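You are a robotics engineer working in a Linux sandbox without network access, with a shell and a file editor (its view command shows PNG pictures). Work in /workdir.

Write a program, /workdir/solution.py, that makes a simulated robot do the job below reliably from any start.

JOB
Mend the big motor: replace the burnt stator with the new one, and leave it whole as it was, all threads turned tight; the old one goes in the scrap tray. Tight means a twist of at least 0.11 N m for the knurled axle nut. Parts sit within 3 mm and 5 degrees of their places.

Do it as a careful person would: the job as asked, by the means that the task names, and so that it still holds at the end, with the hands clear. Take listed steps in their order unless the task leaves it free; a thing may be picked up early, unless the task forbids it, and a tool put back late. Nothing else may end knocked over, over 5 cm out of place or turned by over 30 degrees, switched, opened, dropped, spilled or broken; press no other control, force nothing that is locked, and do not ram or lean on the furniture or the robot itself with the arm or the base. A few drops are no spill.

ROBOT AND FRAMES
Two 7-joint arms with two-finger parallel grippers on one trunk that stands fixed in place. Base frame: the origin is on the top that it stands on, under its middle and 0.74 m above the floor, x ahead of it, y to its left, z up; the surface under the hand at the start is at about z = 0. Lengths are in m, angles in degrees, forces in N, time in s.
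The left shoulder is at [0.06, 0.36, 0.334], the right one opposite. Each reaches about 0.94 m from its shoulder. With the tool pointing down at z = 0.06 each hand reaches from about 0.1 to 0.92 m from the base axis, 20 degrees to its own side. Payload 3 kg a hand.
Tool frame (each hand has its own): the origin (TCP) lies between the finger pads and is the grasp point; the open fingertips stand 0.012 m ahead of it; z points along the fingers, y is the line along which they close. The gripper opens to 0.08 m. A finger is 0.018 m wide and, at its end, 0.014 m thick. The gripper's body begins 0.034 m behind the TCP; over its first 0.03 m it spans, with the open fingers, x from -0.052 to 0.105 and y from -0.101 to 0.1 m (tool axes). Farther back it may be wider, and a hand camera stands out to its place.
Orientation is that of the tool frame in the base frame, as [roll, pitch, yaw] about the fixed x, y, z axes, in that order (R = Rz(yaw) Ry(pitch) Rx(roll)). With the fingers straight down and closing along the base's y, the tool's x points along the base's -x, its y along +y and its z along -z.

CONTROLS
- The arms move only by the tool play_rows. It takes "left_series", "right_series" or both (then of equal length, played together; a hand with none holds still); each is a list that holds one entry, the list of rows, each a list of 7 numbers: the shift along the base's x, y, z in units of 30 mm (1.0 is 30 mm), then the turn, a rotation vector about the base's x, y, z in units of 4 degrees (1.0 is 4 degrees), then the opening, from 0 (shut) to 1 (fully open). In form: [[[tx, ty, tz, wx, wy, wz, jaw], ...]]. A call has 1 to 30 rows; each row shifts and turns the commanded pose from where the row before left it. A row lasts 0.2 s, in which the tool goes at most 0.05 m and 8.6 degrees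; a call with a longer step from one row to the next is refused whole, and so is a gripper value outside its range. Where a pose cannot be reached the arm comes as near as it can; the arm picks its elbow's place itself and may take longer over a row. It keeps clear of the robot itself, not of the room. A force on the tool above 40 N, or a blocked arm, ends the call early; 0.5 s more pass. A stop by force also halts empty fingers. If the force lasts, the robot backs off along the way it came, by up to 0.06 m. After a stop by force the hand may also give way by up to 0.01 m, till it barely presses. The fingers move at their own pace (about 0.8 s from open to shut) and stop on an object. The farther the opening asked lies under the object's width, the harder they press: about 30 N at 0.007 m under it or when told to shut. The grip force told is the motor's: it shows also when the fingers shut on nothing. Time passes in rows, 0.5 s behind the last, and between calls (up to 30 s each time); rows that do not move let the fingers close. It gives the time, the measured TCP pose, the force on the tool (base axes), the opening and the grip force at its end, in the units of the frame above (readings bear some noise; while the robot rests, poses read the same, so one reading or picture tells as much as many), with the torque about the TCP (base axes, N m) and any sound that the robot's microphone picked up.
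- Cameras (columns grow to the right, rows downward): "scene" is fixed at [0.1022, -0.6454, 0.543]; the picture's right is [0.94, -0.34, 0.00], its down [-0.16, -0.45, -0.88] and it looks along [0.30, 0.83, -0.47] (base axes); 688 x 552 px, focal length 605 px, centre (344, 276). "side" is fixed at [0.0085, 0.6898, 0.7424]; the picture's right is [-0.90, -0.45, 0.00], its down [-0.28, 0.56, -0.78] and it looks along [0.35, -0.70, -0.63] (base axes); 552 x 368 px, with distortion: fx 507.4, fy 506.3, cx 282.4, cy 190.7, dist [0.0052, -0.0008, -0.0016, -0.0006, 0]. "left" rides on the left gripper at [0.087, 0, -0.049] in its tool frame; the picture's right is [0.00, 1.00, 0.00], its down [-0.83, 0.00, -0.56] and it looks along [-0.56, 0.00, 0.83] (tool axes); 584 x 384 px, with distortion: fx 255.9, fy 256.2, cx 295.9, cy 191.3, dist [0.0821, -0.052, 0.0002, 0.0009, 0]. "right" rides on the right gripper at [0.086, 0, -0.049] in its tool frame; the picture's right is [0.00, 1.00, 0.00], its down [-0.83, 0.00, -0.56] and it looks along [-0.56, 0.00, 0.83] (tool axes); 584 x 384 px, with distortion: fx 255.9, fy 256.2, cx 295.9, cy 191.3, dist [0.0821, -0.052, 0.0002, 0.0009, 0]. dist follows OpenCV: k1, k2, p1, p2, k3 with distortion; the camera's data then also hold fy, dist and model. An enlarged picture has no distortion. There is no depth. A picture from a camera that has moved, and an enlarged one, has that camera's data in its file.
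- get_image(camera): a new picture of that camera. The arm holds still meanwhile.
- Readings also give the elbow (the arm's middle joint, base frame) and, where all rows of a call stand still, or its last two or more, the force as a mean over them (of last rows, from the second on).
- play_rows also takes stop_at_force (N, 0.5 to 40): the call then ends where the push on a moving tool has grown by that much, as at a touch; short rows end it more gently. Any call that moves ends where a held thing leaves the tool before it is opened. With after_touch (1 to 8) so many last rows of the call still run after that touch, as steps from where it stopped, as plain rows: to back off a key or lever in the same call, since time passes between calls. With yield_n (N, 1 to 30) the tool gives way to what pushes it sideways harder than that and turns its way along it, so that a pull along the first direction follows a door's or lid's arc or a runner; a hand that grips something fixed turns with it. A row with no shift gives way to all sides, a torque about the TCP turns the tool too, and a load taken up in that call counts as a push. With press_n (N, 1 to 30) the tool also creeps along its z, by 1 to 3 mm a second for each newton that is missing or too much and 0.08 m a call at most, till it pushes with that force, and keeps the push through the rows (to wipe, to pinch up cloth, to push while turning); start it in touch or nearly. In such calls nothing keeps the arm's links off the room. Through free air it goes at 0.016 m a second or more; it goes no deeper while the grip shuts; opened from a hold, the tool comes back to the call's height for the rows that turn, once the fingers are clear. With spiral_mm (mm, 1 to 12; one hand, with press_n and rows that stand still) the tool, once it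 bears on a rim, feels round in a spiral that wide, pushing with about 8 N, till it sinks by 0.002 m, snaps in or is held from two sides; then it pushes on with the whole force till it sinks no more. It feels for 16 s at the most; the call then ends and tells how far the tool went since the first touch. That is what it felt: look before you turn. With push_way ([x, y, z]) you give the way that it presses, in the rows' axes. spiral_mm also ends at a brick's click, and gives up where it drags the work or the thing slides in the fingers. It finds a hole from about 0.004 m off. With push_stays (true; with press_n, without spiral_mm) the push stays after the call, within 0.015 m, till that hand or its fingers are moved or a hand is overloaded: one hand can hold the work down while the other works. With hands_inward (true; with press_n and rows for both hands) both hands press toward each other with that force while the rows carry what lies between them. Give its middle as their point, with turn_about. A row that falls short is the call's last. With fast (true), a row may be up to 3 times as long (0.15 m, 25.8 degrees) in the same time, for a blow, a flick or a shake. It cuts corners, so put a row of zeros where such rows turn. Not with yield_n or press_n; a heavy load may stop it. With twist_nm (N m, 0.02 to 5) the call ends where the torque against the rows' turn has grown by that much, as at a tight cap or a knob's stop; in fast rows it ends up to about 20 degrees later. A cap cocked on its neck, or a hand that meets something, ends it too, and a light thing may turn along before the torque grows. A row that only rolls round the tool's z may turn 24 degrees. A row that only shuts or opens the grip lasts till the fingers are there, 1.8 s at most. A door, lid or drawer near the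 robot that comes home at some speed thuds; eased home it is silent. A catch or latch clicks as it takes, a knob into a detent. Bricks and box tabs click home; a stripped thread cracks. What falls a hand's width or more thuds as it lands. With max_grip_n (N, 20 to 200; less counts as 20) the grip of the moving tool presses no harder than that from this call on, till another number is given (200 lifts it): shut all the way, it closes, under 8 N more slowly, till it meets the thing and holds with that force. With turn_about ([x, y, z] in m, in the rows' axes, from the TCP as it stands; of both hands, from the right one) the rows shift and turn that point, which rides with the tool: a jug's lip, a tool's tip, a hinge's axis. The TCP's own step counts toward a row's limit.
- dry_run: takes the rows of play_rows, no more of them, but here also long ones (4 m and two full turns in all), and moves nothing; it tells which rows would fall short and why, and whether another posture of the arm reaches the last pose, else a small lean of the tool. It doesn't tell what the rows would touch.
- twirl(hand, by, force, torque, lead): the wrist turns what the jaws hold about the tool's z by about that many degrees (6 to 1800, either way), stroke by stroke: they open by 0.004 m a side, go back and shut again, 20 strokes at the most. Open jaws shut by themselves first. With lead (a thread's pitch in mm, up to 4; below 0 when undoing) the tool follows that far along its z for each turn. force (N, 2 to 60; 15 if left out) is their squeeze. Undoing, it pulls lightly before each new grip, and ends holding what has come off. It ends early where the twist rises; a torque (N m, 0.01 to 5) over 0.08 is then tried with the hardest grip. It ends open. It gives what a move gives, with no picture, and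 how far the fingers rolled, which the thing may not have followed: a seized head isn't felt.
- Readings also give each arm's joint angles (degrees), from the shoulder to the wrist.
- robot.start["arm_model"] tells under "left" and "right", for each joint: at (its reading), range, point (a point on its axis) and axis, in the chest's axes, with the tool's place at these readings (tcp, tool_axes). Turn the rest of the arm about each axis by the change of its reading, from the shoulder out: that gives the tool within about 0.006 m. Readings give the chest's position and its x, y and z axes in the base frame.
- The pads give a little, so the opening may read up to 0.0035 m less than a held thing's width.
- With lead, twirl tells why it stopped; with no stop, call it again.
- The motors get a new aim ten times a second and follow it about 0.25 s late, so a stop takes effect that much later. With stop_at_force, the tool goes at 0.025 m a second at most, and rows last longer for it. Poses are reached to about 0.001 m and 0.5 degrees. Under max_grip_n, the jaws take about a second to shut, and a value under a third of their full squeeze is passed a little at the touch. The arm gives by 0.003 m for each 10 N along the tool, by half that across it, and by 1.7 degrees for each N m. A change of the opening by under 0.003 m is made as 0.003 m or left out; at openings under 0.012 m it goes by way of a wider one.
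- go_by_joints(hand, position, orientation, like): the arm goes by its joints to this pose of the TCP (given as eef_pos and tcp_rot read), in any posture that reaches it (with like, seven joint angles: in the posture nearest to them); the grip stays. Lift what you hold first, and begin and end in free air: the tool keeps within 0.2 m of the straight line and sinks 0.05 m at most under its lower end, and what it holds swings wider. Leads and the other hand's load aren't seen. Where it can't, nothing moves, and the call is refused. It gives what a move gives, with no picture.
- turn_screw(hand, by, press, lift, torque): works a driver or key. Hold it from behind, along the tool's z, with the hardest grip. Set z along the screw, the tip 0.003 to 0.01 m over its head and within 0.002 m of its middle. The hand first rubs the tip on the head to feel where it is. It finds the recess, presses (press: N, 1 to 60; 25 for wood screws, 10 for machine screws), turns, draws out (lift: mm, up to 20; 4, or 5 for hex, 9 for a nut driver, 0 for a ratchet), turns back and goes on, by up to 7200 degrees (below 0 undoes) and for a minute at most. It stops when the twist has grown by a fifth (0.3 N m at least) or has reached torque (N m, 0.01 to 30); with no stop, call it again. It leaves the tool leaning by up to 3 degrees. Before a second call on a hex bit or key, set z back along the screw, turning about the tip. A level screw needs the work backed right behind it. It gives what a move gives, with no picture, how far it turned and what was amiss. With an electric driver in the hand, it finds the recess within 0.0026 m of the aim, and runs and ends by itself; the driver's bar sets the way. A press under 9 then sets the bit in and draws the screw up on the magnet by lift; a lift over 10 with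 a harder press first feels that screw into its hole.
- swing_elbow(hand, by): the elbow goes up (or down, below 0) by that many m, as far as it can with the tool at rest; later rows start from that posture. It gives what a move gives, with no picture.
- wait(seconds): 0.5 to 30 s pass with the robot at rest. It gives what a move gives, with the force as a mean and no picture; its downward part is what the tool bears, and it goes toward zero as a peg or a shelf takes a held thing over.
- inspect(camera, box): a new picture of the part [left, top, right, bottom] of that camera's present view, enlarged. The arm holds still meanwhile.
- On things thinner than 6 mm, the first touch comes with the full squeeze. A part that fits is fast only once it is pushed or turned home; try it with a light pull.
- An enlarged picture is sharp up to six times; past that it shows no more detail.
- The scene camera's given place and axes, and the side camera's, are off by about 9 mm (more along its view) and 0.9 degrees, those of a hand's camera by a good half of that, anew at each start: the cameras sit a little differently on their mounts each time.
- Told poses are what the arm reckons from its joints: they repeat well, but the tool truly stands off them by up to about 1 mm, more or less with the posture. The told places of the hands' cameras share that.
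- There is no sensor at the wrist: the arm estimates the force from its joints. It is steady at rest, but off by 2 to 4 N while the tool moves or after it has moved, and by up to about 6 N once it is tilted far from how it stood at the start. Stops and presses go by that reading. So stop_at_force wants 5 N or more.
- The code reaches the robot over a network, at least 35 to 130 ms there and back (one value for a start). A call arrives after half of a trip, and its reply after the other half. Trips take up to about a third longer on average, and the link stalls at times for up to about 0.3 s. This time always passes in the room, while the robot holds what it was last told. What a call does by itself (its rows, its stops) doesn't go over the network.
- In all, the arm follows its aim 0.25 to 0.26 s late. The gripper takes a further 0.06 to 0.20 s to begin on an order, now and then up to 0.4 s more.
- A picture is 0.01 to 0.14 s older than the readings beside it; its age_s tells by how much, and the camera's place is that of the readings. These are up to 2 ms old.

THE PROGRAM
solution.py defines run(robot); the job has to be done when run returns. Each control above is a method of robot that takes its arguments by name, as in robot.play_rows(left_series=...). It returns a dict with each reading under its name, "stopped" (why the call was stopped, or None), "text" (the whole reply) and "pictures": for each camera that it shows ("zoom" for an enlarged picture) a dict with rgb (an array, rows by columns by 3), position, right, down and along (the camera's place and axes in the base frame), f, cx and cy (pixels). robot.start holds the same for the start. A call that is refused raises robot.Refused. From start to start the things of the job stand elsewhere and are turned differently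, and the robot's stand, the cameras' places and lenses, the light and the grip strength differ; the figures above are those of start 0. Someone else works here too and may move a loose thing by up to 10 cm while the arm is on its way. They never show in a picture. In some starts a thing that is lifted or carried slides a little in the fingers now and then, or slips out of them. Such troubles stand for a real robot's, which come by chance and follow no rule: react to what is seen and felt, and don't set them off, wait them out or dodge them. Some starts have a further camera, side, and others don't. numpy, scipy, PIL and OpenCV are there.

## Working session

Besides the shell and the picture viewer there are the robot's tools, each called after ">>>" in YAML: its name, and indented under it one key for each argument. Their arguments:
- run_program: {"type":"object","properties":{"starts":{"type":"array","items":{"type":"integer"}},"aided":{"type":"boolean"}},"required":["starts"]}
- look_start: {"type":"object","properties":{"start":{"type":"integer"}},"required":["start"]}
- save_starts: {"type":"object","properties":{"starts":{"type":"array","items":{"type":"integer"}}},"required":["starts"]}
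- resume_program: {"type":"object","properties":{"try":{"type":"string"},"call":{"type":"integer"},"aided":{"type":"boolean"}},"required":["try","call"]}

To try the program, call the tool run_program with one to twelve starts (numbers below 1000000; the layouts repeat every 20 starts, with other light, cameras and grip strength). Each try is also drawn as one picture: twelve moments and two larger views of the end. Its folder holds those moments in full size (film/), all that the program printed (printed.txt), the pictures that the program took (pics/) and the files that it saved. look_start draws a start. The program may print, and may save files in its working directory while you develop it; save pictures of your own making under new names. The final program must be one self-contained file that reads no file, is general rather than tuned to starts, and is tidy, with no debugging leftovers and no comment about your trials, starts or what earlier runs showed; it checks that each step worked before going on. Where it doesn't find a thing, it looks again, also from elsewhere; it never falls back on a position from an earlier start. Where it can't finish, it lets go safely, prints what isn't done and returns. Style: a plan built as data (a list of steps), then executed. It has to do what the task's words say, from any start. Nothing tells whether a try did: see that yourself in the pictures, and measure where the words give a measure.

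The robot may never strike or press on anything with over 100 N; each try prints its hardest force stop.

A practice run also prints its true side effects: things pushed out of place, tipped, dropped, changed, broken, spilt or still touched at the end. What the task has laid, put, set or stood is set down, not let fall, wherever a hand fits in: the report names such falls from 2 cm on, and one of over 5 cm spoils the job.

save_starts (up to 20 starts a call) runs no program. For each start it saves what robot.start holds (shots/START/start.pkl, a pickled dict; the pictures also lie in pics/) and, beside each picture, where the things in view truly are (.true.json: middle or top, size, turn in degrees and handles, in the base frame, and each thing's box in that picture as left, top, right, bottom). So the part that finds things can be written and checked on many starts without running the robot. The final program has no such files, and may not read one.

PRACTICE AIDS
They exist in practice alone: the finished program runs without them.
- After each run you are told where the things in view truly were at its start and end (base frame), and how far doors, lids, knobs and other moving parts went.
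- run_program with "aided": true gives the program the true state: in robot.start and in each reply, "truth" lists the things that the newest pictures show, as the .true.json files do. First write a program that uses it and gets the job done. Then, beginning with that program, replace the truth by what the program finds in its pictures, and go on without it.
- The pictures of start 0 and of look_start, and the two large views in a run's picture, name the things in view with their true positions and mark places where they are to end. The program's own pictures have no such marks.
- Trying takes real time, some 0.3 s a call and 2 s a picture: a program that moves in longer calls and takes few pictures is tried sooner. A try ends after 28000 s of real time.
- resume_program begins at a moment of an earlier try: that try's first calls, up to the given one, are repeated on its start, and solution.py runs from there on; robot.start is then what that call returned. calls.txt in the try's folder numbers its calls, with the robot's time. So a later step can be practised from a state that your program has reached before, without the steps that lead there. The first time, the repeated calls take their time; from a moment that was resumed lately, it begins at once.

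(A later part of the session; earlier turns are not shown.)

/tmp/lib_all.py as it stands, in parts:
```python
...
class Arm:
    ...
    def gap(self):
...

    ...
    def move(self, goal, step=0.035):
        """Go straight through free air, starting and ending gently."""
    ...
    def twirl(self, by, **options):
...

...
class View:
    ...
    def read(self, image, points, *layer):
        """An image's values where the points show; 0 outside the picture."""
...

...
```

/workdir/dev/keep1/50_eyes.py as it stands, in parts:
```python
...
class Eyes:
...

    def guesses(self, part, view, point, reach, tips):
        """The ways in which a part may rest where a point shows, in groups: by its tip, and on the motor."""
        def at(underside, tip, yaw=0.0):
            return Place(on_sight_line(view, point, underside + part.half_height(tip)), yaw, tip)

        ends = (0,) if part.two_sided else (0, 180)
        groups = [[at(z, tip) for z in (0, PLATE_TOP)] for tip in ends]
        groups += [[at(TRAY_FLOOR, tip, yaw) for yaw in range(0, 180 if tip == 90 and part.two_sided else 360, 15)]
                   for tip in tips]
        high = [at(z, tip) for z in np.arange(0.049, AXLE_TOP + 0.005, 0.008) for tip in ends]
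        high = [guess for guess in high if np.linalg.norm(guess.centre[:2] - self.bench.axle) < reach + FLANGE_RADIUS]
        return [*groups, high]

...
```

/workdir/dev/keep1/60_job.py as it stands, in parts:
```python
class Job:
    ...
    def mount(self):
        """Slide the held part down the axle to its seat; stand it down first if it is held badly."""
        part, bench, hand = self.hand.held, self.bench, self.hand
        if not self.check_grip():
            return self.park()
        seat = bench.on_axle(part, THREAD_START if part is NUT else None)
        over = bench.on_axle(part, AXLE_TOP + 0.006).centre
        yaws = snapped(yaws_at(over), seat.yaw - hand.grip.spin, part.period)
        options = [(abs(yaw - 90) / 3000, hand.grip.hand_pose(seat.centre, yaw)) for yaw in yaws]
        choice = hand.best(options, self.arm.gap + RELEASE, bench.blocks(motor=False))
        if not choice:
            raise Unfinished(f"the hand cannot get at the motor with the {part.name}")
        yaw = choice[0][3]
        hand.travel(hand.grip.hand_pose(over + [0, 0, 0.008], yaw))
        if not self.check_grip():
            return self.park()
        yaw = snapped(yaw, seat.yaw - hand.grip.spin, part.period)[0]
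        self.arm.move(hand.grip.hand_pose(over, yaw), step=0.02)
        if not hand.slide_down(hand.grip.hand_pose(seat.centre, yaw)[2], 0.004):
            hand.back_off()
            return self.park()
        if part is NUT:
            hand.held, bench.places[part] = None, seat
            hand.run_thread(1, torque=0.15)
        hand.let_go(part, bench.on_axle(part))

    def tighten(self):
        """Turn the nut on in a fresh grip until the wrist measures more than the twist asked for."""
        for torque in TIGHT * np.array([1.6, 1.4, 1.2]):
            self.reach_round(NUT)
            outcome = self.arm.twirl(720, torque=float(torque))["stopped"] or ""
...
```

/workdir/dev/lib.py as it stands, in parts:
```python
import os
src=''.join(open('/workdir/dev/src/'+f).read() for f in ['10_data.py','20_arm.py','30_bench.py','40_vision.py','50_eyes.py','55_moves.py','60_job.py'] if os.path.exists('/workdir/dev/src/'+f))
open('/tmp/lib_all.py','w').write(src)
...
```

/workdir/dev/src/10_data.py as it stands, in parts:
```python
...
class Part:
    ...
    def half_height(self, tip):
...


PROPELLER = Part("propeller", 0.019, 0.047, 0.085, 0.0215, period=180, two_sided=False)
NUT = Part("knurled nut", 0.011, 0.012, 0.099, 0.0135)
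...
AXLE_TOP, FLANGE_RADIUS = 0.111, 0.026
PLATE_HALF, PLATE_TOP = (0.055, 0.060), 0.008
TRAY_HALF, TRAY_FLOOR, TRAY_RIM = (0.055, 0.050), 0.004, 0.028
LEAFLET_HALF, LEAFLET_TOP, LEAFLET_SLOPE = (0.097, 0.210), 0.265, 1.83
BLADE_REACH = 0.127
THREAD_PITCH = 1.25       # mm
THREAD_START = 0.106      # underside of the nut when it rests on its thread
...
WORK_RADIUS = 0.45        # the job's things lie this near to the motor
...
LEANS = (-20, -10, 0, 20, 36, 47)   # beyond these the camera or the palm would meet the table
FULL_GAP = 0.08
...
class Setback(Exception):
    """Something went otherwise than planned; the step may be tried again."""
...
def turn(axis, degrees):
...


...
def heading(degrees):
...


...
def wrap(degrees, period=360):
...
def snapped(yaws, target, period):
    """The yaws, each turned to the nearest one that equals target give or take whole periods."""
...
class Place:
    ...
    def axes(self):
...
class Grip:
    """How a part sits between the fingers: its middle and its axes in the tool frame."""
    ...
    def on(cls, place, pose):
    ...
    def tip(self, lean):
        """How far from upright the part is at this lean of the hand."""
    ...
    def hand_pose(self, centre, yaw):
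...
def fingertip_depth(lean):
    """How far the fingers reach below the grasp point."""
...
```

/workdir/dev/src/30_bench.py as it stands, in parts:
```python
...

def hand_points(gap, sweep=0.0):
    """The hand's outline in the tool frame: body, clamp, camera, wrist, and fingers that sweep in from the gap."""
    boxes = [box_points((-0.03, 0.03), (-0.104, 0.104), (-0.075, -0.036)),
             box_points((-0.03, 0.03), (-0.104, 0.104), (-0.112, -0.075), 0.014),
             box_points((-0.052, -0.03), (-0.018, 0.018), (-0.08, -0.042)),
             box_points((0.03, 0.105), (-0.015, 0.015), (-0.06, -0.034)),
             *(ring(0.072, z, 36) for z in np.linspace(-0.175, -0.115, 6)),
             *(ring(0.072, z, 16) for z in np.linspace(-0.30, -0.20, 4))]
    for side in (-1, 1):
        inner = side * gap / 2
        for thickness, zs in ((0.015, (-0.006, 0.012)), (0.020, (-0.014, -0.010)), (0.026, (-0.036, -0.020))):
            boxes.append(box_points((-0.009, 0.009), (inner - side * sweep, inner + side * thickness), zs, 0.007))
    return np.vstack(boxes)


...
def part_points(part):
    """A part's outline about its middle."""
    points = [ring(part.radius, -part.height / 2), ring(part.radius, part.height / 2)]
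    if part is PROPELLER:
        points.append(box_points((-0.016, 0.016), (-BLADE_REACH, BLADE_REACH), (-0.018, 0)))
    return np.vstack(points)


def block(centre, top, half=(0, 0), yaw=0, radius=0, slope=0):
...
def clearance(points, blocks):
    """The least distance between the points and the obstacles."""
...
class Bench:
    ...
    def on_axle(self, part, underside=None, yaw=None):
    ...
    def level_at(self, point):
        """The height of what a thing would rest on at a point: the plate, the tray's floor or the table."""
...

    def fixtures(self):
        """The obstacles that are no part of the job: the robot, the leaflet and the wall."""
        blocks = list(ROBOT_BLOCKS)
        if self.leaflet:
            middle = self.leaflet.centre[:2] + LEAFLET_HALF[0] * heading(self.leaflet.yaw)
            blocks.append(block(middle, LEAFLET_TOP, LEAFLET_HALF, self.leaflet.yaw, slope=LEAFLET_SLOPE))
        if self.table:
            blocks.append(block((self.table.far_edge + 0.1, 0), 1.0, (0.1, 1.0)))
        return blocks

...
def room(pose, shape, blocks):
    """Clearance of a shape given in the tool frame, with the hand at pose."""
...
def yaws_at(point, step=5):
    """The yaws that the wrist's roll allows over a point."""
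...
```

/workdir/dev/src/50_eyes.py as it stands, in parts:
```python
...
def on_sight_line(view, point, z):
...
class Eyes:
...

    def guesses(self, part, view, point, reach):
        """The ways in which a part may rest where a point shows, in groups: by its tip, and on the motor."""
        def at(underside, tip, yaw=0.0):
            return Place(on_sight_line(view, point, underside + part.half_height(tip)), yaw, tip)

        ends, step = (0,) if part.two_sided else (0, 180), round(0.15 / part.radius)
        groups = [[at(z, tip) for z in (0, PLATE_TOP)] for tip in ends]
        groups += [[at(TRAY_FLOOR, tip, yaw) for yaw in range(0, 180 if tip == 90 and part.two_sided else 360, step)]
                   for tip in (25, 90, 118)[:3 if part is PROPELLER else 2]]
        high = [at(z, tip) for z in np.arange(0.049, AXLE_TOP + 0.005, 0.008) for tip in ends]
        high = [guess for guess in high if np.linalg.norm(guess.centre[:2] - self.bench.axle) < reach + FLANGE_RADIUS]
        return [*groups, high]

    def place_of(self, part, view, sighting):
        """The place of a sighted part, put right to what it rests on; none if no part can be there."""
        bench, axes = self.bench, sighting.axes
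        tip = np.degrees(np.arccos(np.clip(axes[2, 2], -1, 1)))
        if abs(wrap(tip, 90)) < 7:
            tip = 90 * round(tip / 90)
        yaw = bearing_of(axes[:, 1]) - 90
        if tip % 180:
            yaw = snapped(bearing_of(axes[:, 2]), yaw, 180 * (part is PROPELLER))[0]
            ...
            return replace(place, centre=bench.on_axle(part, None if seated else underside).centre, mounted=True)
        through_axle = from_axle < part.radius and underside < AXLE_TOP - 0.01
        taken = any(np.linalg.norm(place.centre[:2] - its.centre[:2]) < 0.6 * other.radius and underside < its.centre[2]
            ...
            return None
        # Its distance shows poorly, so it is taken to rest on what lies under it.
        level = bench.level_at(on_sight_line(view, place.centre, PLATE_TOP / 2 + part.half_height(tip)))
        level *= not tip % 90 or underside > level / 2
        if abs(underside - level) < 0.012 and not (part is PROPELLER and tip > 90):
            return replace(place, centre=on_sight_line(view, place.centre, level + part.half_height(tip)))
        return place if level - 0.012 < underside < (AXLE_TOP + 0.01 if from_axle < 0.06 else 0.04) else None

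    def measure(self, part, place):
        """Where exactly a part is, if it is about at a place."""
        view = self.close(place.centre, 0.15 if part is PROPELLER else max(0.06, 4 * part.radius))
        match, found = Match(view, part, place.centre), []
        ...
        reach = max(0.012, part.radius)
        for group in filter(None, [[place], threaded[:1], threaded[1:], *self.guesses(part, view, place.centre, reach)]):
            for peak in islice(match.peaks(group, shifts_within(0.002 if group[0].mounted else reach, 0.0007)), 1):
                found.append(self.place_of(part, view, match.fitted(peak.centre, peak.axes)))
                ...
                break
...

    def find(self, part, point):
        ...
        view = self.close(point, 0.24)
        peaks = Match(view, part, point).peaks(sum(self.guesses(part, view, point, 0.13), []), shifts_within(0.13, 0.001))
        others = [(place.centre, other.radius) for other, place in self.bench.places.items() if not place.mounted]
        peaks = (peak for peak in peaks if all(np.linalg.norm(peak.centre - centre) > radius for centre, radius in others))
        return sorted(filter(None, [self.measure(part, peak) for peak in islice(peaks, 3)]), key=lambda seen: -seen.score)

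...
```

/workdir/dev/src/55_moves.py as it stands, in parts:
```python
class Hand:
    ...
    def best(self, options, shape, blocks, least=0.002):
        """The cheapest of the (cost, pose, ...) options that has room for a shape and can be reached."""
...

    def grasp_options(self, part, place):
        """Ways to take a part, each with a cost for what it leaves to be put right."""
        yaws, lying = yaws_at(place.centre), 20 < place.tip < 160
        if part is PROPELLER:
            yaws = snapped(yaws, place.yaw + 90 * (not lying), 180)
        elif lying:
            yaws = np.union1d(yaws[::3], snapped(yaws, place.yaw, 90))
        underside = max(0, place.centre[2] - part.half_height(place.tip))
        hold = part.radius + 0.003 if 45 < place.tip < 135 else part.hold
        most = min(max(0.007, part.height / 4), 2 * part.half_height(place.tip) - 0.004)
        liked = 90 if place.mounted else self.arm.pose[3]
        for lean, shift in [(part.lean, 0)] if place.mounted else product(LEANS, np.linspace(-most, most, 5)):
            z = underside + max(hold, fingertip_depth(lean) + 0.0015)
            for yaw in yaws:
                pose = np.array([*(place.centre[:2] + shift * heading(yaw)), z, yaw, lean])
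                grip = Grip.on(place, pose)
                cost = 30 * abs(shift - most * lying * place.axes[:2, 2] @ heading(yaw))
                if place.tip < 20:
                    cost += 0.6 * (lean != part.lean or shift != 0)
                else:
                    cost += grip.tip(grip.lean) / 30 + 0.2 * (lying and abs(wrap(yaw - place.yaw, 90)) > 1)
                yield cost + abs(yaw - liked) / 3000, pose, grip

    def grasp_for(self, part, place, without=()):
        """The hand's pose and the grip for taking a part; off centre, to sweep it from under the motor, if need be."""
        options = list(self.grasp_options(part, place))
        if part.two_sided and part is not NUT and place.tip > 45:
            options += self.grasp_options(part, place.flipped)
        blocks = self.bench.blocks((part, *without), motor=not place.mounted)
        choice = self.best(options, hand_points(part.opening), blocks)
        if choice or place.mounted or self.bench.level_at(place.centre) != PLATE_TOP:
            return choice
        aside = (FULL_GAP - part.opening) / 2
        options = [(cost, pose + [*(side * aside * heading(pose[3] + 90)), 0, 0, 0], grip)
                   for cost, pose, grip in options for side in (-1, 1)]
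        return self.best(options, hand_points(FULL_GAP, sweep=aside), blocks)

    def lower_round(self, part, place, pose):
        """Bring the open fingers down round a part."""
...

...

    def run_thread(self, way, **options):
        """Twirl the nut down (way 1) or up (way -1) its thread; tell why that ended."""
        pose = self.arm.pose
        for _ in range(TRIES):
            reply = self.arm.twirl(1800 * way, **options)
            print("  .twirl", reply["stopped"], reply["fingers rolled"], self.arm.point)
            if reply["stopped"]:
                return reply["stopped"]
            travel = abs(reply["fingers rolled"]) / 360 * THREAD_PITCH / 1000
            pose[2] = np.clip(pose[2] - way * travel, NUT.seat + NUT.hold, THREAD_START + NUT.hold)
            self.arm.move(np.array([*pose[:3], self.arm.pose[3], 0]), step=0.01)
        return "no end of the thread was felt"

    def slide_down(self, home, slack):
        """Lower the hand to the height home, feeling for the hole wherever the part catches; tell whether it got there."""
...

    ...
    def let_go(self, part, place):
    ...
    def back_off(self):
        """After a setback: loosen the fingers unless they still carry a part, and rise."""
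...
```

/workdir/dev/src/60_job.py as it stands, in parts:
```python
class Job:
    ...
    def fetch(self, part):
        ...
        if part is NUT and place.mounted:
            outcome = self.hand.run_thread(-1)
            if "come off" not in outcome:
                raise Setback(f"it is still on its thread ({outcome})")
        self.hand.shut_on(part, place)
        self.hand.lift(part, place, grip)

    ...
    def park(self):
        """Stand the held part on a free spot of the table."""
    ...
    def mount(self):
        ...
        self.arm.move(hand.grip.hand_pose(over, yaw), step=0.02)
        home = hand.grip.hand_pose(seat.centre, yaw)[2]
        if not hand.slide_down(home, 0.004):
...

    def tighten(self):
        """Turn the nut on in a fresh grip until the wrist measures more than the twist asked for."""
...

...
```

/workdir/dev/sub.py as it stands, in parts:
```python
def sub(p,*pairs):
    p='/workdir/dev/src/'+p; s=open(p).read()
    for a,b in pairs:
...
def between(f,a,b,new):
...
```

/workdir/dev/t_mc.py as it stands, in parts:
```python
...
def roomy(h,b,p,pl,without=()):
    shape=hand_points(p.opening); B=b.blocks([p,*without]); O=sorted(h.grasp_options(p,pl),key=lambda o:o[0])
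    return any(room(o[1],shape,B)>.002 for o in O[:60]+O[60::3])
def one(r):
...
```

```bash
cd /workdir/dev; cat > /tmp/e.py <<'EOF'
import sys; sys.path.insert(0,'/workdir/dev')
from sub import *
sub('30_bench.py',
 ('''def hand_points(gap, sweep=0.0):
    """The hand's outline in the tool frame: body, clamp, camera, wrist, and fingers that sweep in from the gap."""''','''def hand_points(gap, sweep=False):
    """The hand's outline in the tool frame: body, clamp, camera, wrist and fingers, and maybe all that they sweep."""'''),
 ("(inner - side * sweep, inner + side * thickness)","(0 if sweep else inner, inner + side * thickness)"),
 ('''    def fixtures(self):''','''    def could_hold(self, part, centre):
        """Whether a part could be at a point: near the motor, and not where something else is."""
        others = [(place.centre, 0.6 * other.radius) for other, place in self.places.items()
                  if other is not part and not place.mounted]
        screws = [(np.array([*self.axle, 0]) + turn("z", self.plate_yaw) @ (PLATE_SCREW * [x, y, 1]), 0.005)
                  for x, y in product((-1, 1), repeat=2) if part is NUT]
        taken = any(np.linalg.norm((centre - point)[:2]) < reach and centre[2] < point[2] + part.height
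                    for point, reach in others + screws)
        near = np.linalg.norm(centre[:2] - self.axle) < WORK_RADIUS
        return near and not taken and clearance(centre[None], self.fixtures()) >= 0

    def fixtures(self):'''))
sub('10_data.py',("PLATE_HALF, PLATE_TOP = (0.055, 0.060), 0.008\n","PLATE_HALF, PLATE_TOP = (0.055, 0.060), 0.008\nPLATE_SCREW = np.array([0.046, 0.051, PLATE_TOP])   # one in each corner; its head looks like the nut's hole\n"))
between('50_eyes.py','        through_axle = ','    def measure(','''        # Its distance shows poorly, so it is taken to rest on what lies under it.
        level = bench.level_at(on_sight_line(view, place.centre, PLATE_TOP / 2 + part.half_height(tip)))
        level *= not tip % 90 or underside > level / 2
        if abs(underside - level) < 0.012 and not (part is PROPELLER and tip > 90):
            place = replace(place, centre=on_sight_line(view, place.centre, level + part.half_height(tip)))
        through_axle = from_axle < part.radius and underside < AXLE_TOP - 0.01
        supported = level - 0.012 < underside < (AXLE_TOP + 0.01 if from_axle < 0.06 else 0.04)
        return place if supported and not through_axle and bench.could_hold(part, place.centre) else None

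''')
sub('50_eyes.py',
 ("    def guesses(self, part, view, point, reach):","    def guesses(self, part, view, point, reach, tips):"),
 ("                   for tip in (25, 90, 118)[:3 if part is PROPELLER else 2]]","                   for tip in tips if tip <= 90 or not part.two_sided]"),
 ("self.guesses(part, view, point, 0.13)","self.guesses(part, view, point, 0.13, [90])"),
 ('''        for group in filter(None, [[place], threaded[:1], threaded[1:], *self.guesses(part, view, place.centre, reach)]):
''','''        fallen = self.guesses(part, view, place.centre, reach, (25, 60, 90, 120, 155))
        for group in filter(None, [[place], threaded[:1], threaded[1:], *fallen]):
'''))
between('50_eyes.py','        others = [(place.centre, other.radius)','        return sorted(filter(None','''        peaks = (peak for peak in peaks if self.bench.could_hold(part, peak.centre))
''')
sub('55_moves.py',
 ('''        if part is PROPELLER:
            yaws = snapped(yaws, place.yaw + 90 * (not lying), 180)
        elif lying:
            yaws = np.union1d(yaws[::3], snapped(yaws, place.yaw, 90))
''','''        square, period = (place.yaw + 90 * (not lying), 180) if part is PROPELLER else (place.yaw, 90 * lying)
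        yaws = np.union1d(yaws[::3], snapped(yaws, square, period))
        askew = abs(wrap(yaws - square, period)) if period else 0 * yaws
        yaws, askew = yaws[askew < (35 if part is PROPELLER else 90)], askew[askew < (35 if part is PROPELLER else 90)]
'''))
between('55_moves.py','    def grasp_options(','    def lower_round(','''    def grasp_options(self, part, place):
        """Ways to take a part, each with a cost for what it leaves to be put right."""
        yaws, lying = yaws_at(place.centre), 20 < place.tip < 160
        askew = dict.fromkeys(yaws, 0)
        if part is PROPELLER or lying:
            square, period = (place.yaw + 90 * (not lying), 180) if part is PROPELLER else (place.yaw, 90)
            askew = {yaw + more: 0.2 * bool(more) for yaw in snapped(yaws, square, period) for more in range(-30, 31, 15)}
        underside = max(0, place.centre[2] - part.half_height(place.tip))
        hold = part.radius + 0.003 if 45 < place.tip < 135 else part.hold
        most = min(max(0.007, part.height / 4), 2 * part.half_height(place.tip) - 0.004)
        liked = 90 if place.mounted else self.arm.pose[3]
        for lean, shift in [(part.lean, 0)] if place.mounted else product(LEANS, np.linspace(-most, most, 5)):
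            z = underside + max(hold, fingertip_depth(lean) + 0.0015)
            for yaw, cost in askew.items():
                pose = np.array([*(place.centre[:2] + shift * heading(yaw)), z, yaw, lean])
                grip = Grip.on(place, pose)
                cost += 30 * abs(shift - most * lying * place.axes[:2, 2] @ heading(yaw)) + abs(yaw - liked) / 3000
                cost += grip.tip(grip.lean) / 30 if place.tip > 20 else 0.6 * (lean != part.lean or shift != 0)
                yield cost, pose, grip

    def grasp_for(self, part, place, without=()):
        """The hand's pose and the grip for taking a part; off centre, to sweep it out of a corner, if need be."""
        options = list(self.grasp_options(part, place))
        if part.two_sided and part is not NUT and place.tip > 45:
            options += self.grasp_options(part, place.flipped)
        blocks = self.bench.blocks((part, *without), motor=not place.mounted)
        choice = self.best(options, hand_points(part.opening), blocks)
        if choice or place.mounted:
            return choice
        aside = (FULL_GAP - part.opening) / 2
        options = [(cost, pose + [*(side * aside * heading(pose[3] + 90)), 0, 0, 0], grip)
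                   for cost, pose, grip in options for side in (-1, 1)]
        return self.best(options, hand_points(FULL_GAP, sweep=True), blocks, least=0.0005)

''')
between('55_moves.py','    def run_thread(','    def slide_down(','''    def run_thread(self, way, **options):
        """Twirl the nut down (way 1) or up (way -1) its thread; tell why that ended, if it found an end."""
        pose, travel = self.arm.pose, 0
        while travel < 1.5 * (THREAD_START - NUT.seat):
            reply = self.arm.twirl(1800 * way, **options)
            print("  .twirl", reply["stopped"], reply["fingers rolled"], self.arm.point)
            if reply["stopped"]:
                return reply["stopped"]
            travel += max(360, abs(reply["fingers rolled"])) / 360 * THREAD_PITCH / 1000
            z = np.clip(pose[2] - way * travel, NUT.seat + NUT.hold, THREAD_START + NUT.hold)
            self.arm.move(np.array([*pose[:2], z, self.arm.pose[3], 0]), step=0.01)
        return ""

''')
between('60_job.py','        home = hand.grip.hand_pose(seat.centre, yaw)[2]','    def tighten(','''        if not hand.slide_down(hand.grip.hand_pose(seat.centre, yaw)[2], 0.004):
            hand.back_off()
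            return self.park()
        seated = bench.on_axle(part)
        if part is NUT:
            hand.held, bench.places[part] = None, seat
            if not hand.run_thread(1, torque=0.15):
                print("  the nut spins without taking the thread, as it does when upside down")
                seated = seated.flipped
        hand.let_go(part, seated)

''')
sub('60_job.py',('''            outcome = self.hand.run_thread(-1)
            if "come off" not in outcome:
                raise Setback(f"it is still on its thread ({outcome})")
''','''            outcome = self.hand.run_thread(-1)
            if "come off" not in outcome:
                raise Setback(f"it is still on its thread ({outcome or 'no end was felt'})")
'''))
s=open('/workdir/dev/t_mc.py').read()
s=s.replace("    return any(room(o[1],shape,B)>.002 for o in O[:60]+O[60::3])","""    if any(room(o[1],shape,B)>.002 for o in O[:60]+O[60::3]): return True
    shape=hand_points(.08,True); a=(.08-p.opening)/2
    return any(room(o[1]+[*(s*a*heading(o[1][3]+90)),0,0,0],shape,B)>.0005 for o in O for s in(-1,1))""")
open('/workdir/dev/t_mc.py','w').write(s)
EOF
python3 /tmp/e.py; time timeout 570 python3 t_mc.py; timeout 200 python3 t_show.py 036_start61:148 036_start68:181,186 | cut -c1-170
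```

```text
Counter({'ok': 239, 'stuck': 1})
59 propeller [0.195 0.26 ] [-0.096  0.033] 0.088 0.256
start61 148 fit 0.36 tip 14 [ 72.  -1. -18.] true 0.48 [0.36, 0.36, 0.24, 0.24, 0.26] ([0.263, 0.031, 0.014], 0)
start68 181 fit 0.56 tip 64 [-0.  0.  3.] [0.4, 0.24, 0.17, 0.56, 0.4, 0.39, 0.17] ([0.228, 0.093, 0.031], 64)
start68 186 fit 0.46 tip 63 [-0.  0.  5.] [0.44, 0.17, 0.14, 0.46, 0.44, 0.36, 0.22] ([0.228, 0.093, 0.031], 64)
real	0m59.884s
user	1m38.230s
sys	0m2.939s
```

```bash
cd /workdir; ls; ls dev dev/src; wc -l dev/src/*; cat dev/build.sh
```

```text
dev
dump.py
pics
runs
shots
solution.py
start0
dev:
build.sh
cal.pkl
col.pkl
data.py
keep1
lib.py
mk.sh
mk_cal.py
mk_rays.py
mk_set.py
mont.py
plan_test.py
rays.pkl
rep.sh
shots.py
src
src_v1
sub.py
t_cal.py
t_cal2.py
t_cal3.py
t_cal4.py
t_cal5.py
t_col.py
t_dome.py
t_g.py
t_lie.py
t_match.py
t_mc.py
t_meas.py
t_meas2.py
t_moved.py
t_ov.py
t_p.py
t_prop.py
t_r.py
t_rect.py
t_reg.py
t_room.py
t_show.py
t_slips.py
t_survey.py
t_sv2.py
t_tab.py
t_tw.py
t_white.py
tr.sh
tri.py
truecal.pkl

dev/src:
10_data.py
20_arm.py
30_bench.py
40_vision.py
50_eyes.py
50_eyes_truth.py
55_moves.py
60_job.py
90_probe.py
x_drop.py
x_drop2.py
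x_left.py
x_post.py
x_prop.py
  199 dev/src/10_data.py
  127 dev/src/20_arm.py
  144 dev/src/30_bench.py
  352 dev/src/40_vision.py
  221 dev/src/50_eyes.py
  122 dev/src/50_eyes_truth.py
  206 dev/src/55_moves.py
  380 dev/src/60_job.py
   79 dev/src/90_probe.py
   24 dev/src/x_drop.py
   31 dev/src/x_drop2.py
   16 dev/src/x_left.py
   24 dev/src/x_post.py
   15 dev/src/x_prop.py
 1940 total
#!/bin/bash
# build.sh truth|dev|final [extra files]
cd /workdir/dev/src; m=$1; shift
case $m in
 truth) cat 10_data.py 20_arm.py 30_bench.py 50_eyes_truth.py 55_moves.py 60_job.py "$@" 90_probe.py;;
 dev) cat 10_data.py 20_arm.py 30_bench.py 40_vision.py 50_eyes.py 55_moves.py 60_job.py "$@" 90_probe.py;;
 final) cat 10_data.py 20_arm.py 30_bench.py 40_vision.py 50_eyes.py 55_moves.py 60_job.py;;
esac > /workdir/solution.py
cd /workdir; python3 -c "import solution"
```

```bash
cd /workdir/dev; cat src/10_data.py src/20_arm.py
```

```text
"""Replace the burnt stator of the big motor, with the right arm and its hand camera.

A hand pose is [x, y, z, yaw, lean]: yaw turns the downward hand about the vertical, and lean
tips it about the line along which the fingers close, camera side up. Units: m, degrees, N.
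"""
import heapq
from dataclasses import dataclass, field, replace
from functools import cached_property
from itertools import islice, product

import cv2
import numpy as np
from scipy import ndimage
from scipy.optimize import least_squares
from scipy.spatial import ConvexHull
from scipy.spatial.transform import Rotation


@dataclass(frozen=True)
class Part:
    name: str
    radius: float
    height: float
    seat: float             # height of its underside in the whole motor
    hold: float             # height of the grasp point over its underside
    lean: float = 0.0       # lean of the hand that keeps the palm off the axle
    period: int = 0         # turn after which it looks the same; 0 for a plain ring
    two_sided: bool = True  # its two ends look alike

    @property
    def opening(self):
        return np.hypot(2 * self.radius, self.height) + 0.014

    def half_height(self, tip):
        return abs(heading(tip)) @ [self.height / 2, self.radius]


PROPELLER = Part("propeller", 0.019, 0.047, 0.085, 0.0215, period=180, two_sided=False)
NUT = Part("knurled nut", 0.011, 0.012, 0.099, 0.0135)
SPACER = Part("red spacer", 0.008, 0.014, 0.085, 0.0185)
BELL = Part("bell", 0.025, 0.040, 0.050, 0.034, period=30, two_sided=False)
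BEARING = Part("bearing", 0.012, 0.008, 0.072, 0.0138)
COLLAR = Part("brass collar", 0.010, 0.008, 0.063, 0.014)
BURNT_STATOR = Part("burnt stator", 0.0205, 0.014, 0.049, 0.0208, lean=36, period=30)
NEW_STATOR = Part("new stator", 0.0205, 0.014, 0.049, 0.0208, lean=36, period=30)
OLD_MOTOR = (BURNT_STATOR, COLLAR, BEARING, BELL, SPACER, NUT, PROPELLER)
NEW_MOTOR = (NEW_STATOR, *OLD_MOTOR[1:])

PLAN = [
    ("move the left arm aside", "clear_left_arm"),
    ("look over the table", "survey"),
    ("measure the motor and calibrate the hand camera on it", "calibrate"),
    ("find the scrap tray", "find_tray"),
    ("find the new stator", "find_spare", NEW_STATOR),
    ("pull off the propeller", "take_off", PROPELLER),
    ("unscrew the knurled nut", "take_off", NUT),
    ("take off the red spacer", "take_off", SPACER),
    ("take off the bell", "take_off", BELL),
    ("take off the bearing", "take_off", BEARING),
    ("take off the brass collar", "take_off", COLLAR),
    ("put the burnt stator in the scrap tray", "scrap", BURNT_STATOR),
    ("fit the new stator", "put_on", NEW_STATOR),
    ("fit the brass collar", "put_on", COLLAR),
    ("fit the bearing", "put_on", BEARING),
    ("fit the bell", "put_on", BELL),
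    ("fit the red spacer", "put_on", SPACER),
    ("screw on the knurled nut and turn it tight", "put_on", NUT),
    ("push on the propeller", "put_on", PROPELLER),
    ("see that the burnt stator lies in the tray", "check_scrap", BURNT_STATOR),
    ("take the hand clear", "withdraw"),
]

AXLE_TOP, FLANGE_RADIUS = 0.111, 0.026
PLATE_HALF, PLATE_TOP = (0.055, 0.060), 0.008
PLATE_SCREW = np.array([0.046, 0.051, PLATE_TOP])   # one in each corner; its head looks like the nut's hole
TRAY_HALF, TRAY_FLOOR, TRAY_RIM = (0.055, 0.050), 0.004, 0.028
LEAFLET_HALF, LEAFLET_TOP, LEAFLET_SLOPE = (0.097, 0.210), 0.265, 1.83
BLADE_REACH = 0.127
THREAD_PITCH = 1.25       # mm
THREAD_START = 0.106      # underside of the nut when it rests on its thread
TIGHT = 0.11              # N m

SHOULDER = np.array([0.06, -0.36, 0.334])
LEFT_SHOULDER = np.array([0.06, 0.36])
CAMERA = np.array([0.087, 0, -0.049])   # in the tool frame
SIGHT = np.array([-0.309, 0, 0.951])    # its line of sight through the middle of what the fingers leave free
FAR, MIDWAY, NEAR = 0.42, 0.28, 0.16    # distances to look from
TABLE_VIEWS = [(0.42, -0.15), (0.24, -0.1), (0.36, 0.05), (0.38, 0.22), (0.25, 0.33), (0.22, 0.14)]
WORK_RADIUS = 0.45        # the job's things lie this near to the motor
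MOTOR_VIEWS = [(0.26, 90, 0), (0.15, 0, 0), (0.15, 90, 0), (0.15, 180, 0), (0.19, 180, 30), (0.19, 90, 30)]  # z, yaw, lean
OPEN_SPACE = (0.30, -0.05, 0.22)
HIGH = 0.33               # the hand passes over everything at this height
LEANS = (-20, -10, 0, 20, 36, 47)   # beyond these the camera or the palm would meet the table
FULL_GAP = 0.08
RELEASE = 0.009           # the fingers open by this much to let go
TRIES = 8


class Setback(Exception):
    """Something went otherwise than planned; the step may be tried again."""


class Slip(Setback):
    """The held part has left the fingers."""


class Unfinished(Exception):
    """The job cannot go on."""


class OutOfReach(Unfinished):
    """The hand has no room round a part."""


def turn(axis, degrees):
    cos, sin = heading(degrees)
    rows = {"y": [[cos, 0, sin], [0, 1, 0], [-sin, 0, cos]], "z": [[cos, -sin, 0], [sin, cos, 0], [0, 0, 1]]}
    return np.array(rows[axis])


def tool_axes(yaw, lean):
    return turn("z", yaw) @ turn("y", 180 + lean)


def heading(degrees):
    return np.array([np.cos(np.radians(degrees)), np.sin(np.radians(degrees))])


def bearing_of(vector):
    return np.degrees(np.arctan2(vector[1], vector[0]))


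def wrap(degrees, period=360):
    return (degrees + period / 2) % period - period / 2


def snapped(yaws, target, period):
    """The yaws, each turned to the nearest one that equals target give or take whole periods."""
    yaws = np.atleast_1d(yaws)
    return np.unique(np.round(yaws + wrap(target - yaws, period), 2)) if period else yaws


def at_height(pose, z):
    return np.array([pose[0], pose[1], z, *pose[3:]])


@dataclass(frozen=True)
class Place:
    """Where a part is: its middle, its turn, and what it rests on."""
    centre: np.ndarray
    yaw: float = 0.0
    tip: float = 0.0        # 90: on its side with its top toward yaw; 180: upside down
    mounted: bool = False   # on the axle
    score: float = 1.0      # how well it matched the picture

    @property
    def axes(self):
        return turn("z", self.yaw) @ turn("y", self.tip)

    @property
    def flipped(self):
        return replace(self, yaw=self.yaw + 180, tip=180 - self.tip)


@dataclass(frozen=True)
class Grip:
    """How a part sits between the fingers: its middle and its axes in the tool frame."""
    offset: np.ndarray
    axes: np.ndarray

    @classmethod
    def on(cls, place, pose):
        hand = tool_axes(*pose[3:])
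        return cls((place.centre - pose[:3]) @ hand * [1, 0, 1], hand.T @ place.axes)

    def tip(self, lean):
        """How far from upright the part is at this lean of the hand."""
        return np.degrees(np.arccos(np.clip(tool_axes(0, lean)[2] @ self.axes[:, 2], -1, 1)))

    @property
    def lean(self):
        """The lean of the hand at which the part is most nearly upright."""
        if abs(self.axes[1, 2]) > 0.7:
            return 20.0
        upright = bearing_of([-self.axes[2, 2], self.axes[0, 2]])
        return float(np.clip(wrap(upright - 13) + 13, LEANS[0], LEANS[-1]))

    @property
    def spin(self):
        """The part's yaw less the hand's."""
        return bearing_of(tool_axes(0, self.lean) @ self.axes[:, 1]) - 90

    def hand_pose(self, centre, yaw):
        return np.array([*(centre - tool_axes(yaw, self.lean) @ self.offset), yaw, self.lean])


def fingertip_depth(lean):
    """How far the fingers reach below the grasp point."""
    return abs(heading(lean)) @ [0.012, 0.009]


class Arm:
    """The right arm: straight moves, moves that feel for a touch, and the fingers."""

    def __init__(self, robot):
        self.robot = robot
        self.state = robot.start
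        self.jaw = 1.0
        self.held_gap = None    # the opening while a part is carried
        self.aim_point, self.aim_axes = self.point, self.axes

    @property
    def point(self):
        return np.array(self.state["right_eef_pos"])

    @property
    def axes(self):
        return Rotation.from_euler("xyz", self.state["right_tcp_rot"], degrees=True).as_matrix()

    @property
    def gap(self):
        return self.state["right_finger_gap"]

    @property
    def pose(self):
        """The pose that the arm is aiming at."""
        axes = self.aim_axes
        yaw = bearing_of([axes[1, 1], -axes[0, 1]])
        by_joints = bearing_of(self.point - SHOULDER) - self.state["right_joint angles"][6]
        lean = bearing_of([-axes[2, 2], axes[2, 0]])
        return np.array([*self.aim_point, by_joints + wrap(yaw - by_joints), lean])

    def call(self, control, **arguments):
        reply = getattr(self.robot, control)(**arguments)
        if "right_eef_pos" in reply:
            self.state = reply
        if self.held_gap and ("left the tool" in (reply["stopped"] or "") or self.gap < 0.6 * self.held_gap):
            self.held_gap = None
            self.take_aim()
            raise Slip("it slipped out of the fingers")
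        return reply

    def take_aim(self, share=1.0):
        """Draw the aim that rows start from toward the measured pose."""
        swing = Rotation.from_matrix(self.axes @ self.aim_axes.T).as_rotvec()
        self.aim_axes = Rotation.from_rotvec(share * swing).as_matrix() @ self.aim_axes
        self.aim_point = self.aim_point + share * (self.point - self.aim_point)

    def rows_to(self, poses):
        rows, point, axes = [], self.aim_point, self.aim_axes
        for pose in poses:
            next_axes = tool_axes(*pose[3:])
            swing = Rotation.from_matrix(next_axes @ axes.T).as_rotvec(degrees=True)
            rows.append([float(v) for v in (*(pose[:3] - point) / 0.03, *swing / 4, self.jaw)])
            point, axes = pose[:3], next_axes
        return rows

    def play(self, poses, **options):
        """Go through the poses; tell why the arm stopped, if it did."""
        for first in range(0, len(poses), 30):
            batch = poses[first:first + 30]
            reply = self.call("play_rows", right_series=[self.rows_to(batch)], **options)
            self.aim_point, self.aim_axes = batch[-1][:3], tool_axes(*batch[-1][3:])
            if reply["stopped"]:
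                return reply["stopped"]
        return None

    def move(self, goal, step=0.035):
        """Go straight through free air, starting and ending gently."""
        for _ in range(2):
            span = goal - self.pose
            if np.abs(span / [0.0004, 0.0004, 0.001, 0.5, 0.5]).max() < 1:
                return
            count = int(np.ceil(max(np.linalg.norm(span[:3]) / step, np.linalg.norm(span[3:]) / 7.5))) + 2
            rise = np.arange(1, count + 1)
            pace = np.minimum(3, np.minimum(rise, rise[::-1]))
            stopped = self.play(self.pose + np.outer(np.cumsum(pace) / pace.sum(), span))
            if not stopped and np.linalg.norm(self.point - goal[:3]) < 0.003:
                return self.take_aim(0.25)
            self.take_aim()
            if stopped:
                raise Setback(f"the arm was {stopped}")
        raise Setback("the arm fell short")

    def feel(self, z, force=6, pace=0.004):
        """Go straight up or down to z; tell whether a touch ended the move."""
        start = self.pose
        gently = z + np.clip(start[2] - z, 0, 0.006)
        heights = [*np.linspace(start[2], gently, int(abs(gently - start[2]) / pace) + 2)[1:],
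                   *np.linspace(gently, z, int((gently - z) / 0.0015) + 1)[1:]]
        if not self.play([at_height(start, height) for height in heights], stop_at_force=force):
            return False
        self.aim_point = np.array([*start[:2], self.point[2]])
        return True

    def stand(self, count, **options):
        return self.call("play_rows", right_series=[[[0.0] * 6 + [self.jaw]] * count], **options)

    def press(self, force, rows=5, **options):
        reply = self.stand(rows, press_n=force, push_way=[0, 0, -1], **options)
        self.take_aim()
        return reply

    def twirl(self, by, **options):
        self.held_gap = None
        reply = self.call("twirl", hand="right", by=by, force=30, lead=float(np.sign(by)) * THREAD_PITCH, **options)
        self.take_aim()
        self.jaw = 0.0 if "still held" in (reply["stopped"] or "") else self.gap / FULL_GAP
        return reply

    def set_gap(self, gap):
        self.held_gap = None
        jaw = float(min(1.0, gap / FULL_GAP))
        if jaw != self.jaw or not jaw:
            self.jaw = jaw
            self.stand(3)

    def reaches(self, poses):
        """Whether the arm can go through these poses, one after another."""
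        way, last = [], self.pose
        for pose in poses:
            count = int(max(np.linalg.norm(pose[:3] - last[:3]) / 0.15, abs(pose[3] - last[3]) / 45)) + 1
            way += list(np.linspace(last, pose, count + 1)[1:])
            last = pose
        reply = self.call("dry_run", right_series=[self.rows_to(way)])
        return "right hand would fall short" not in reply
```

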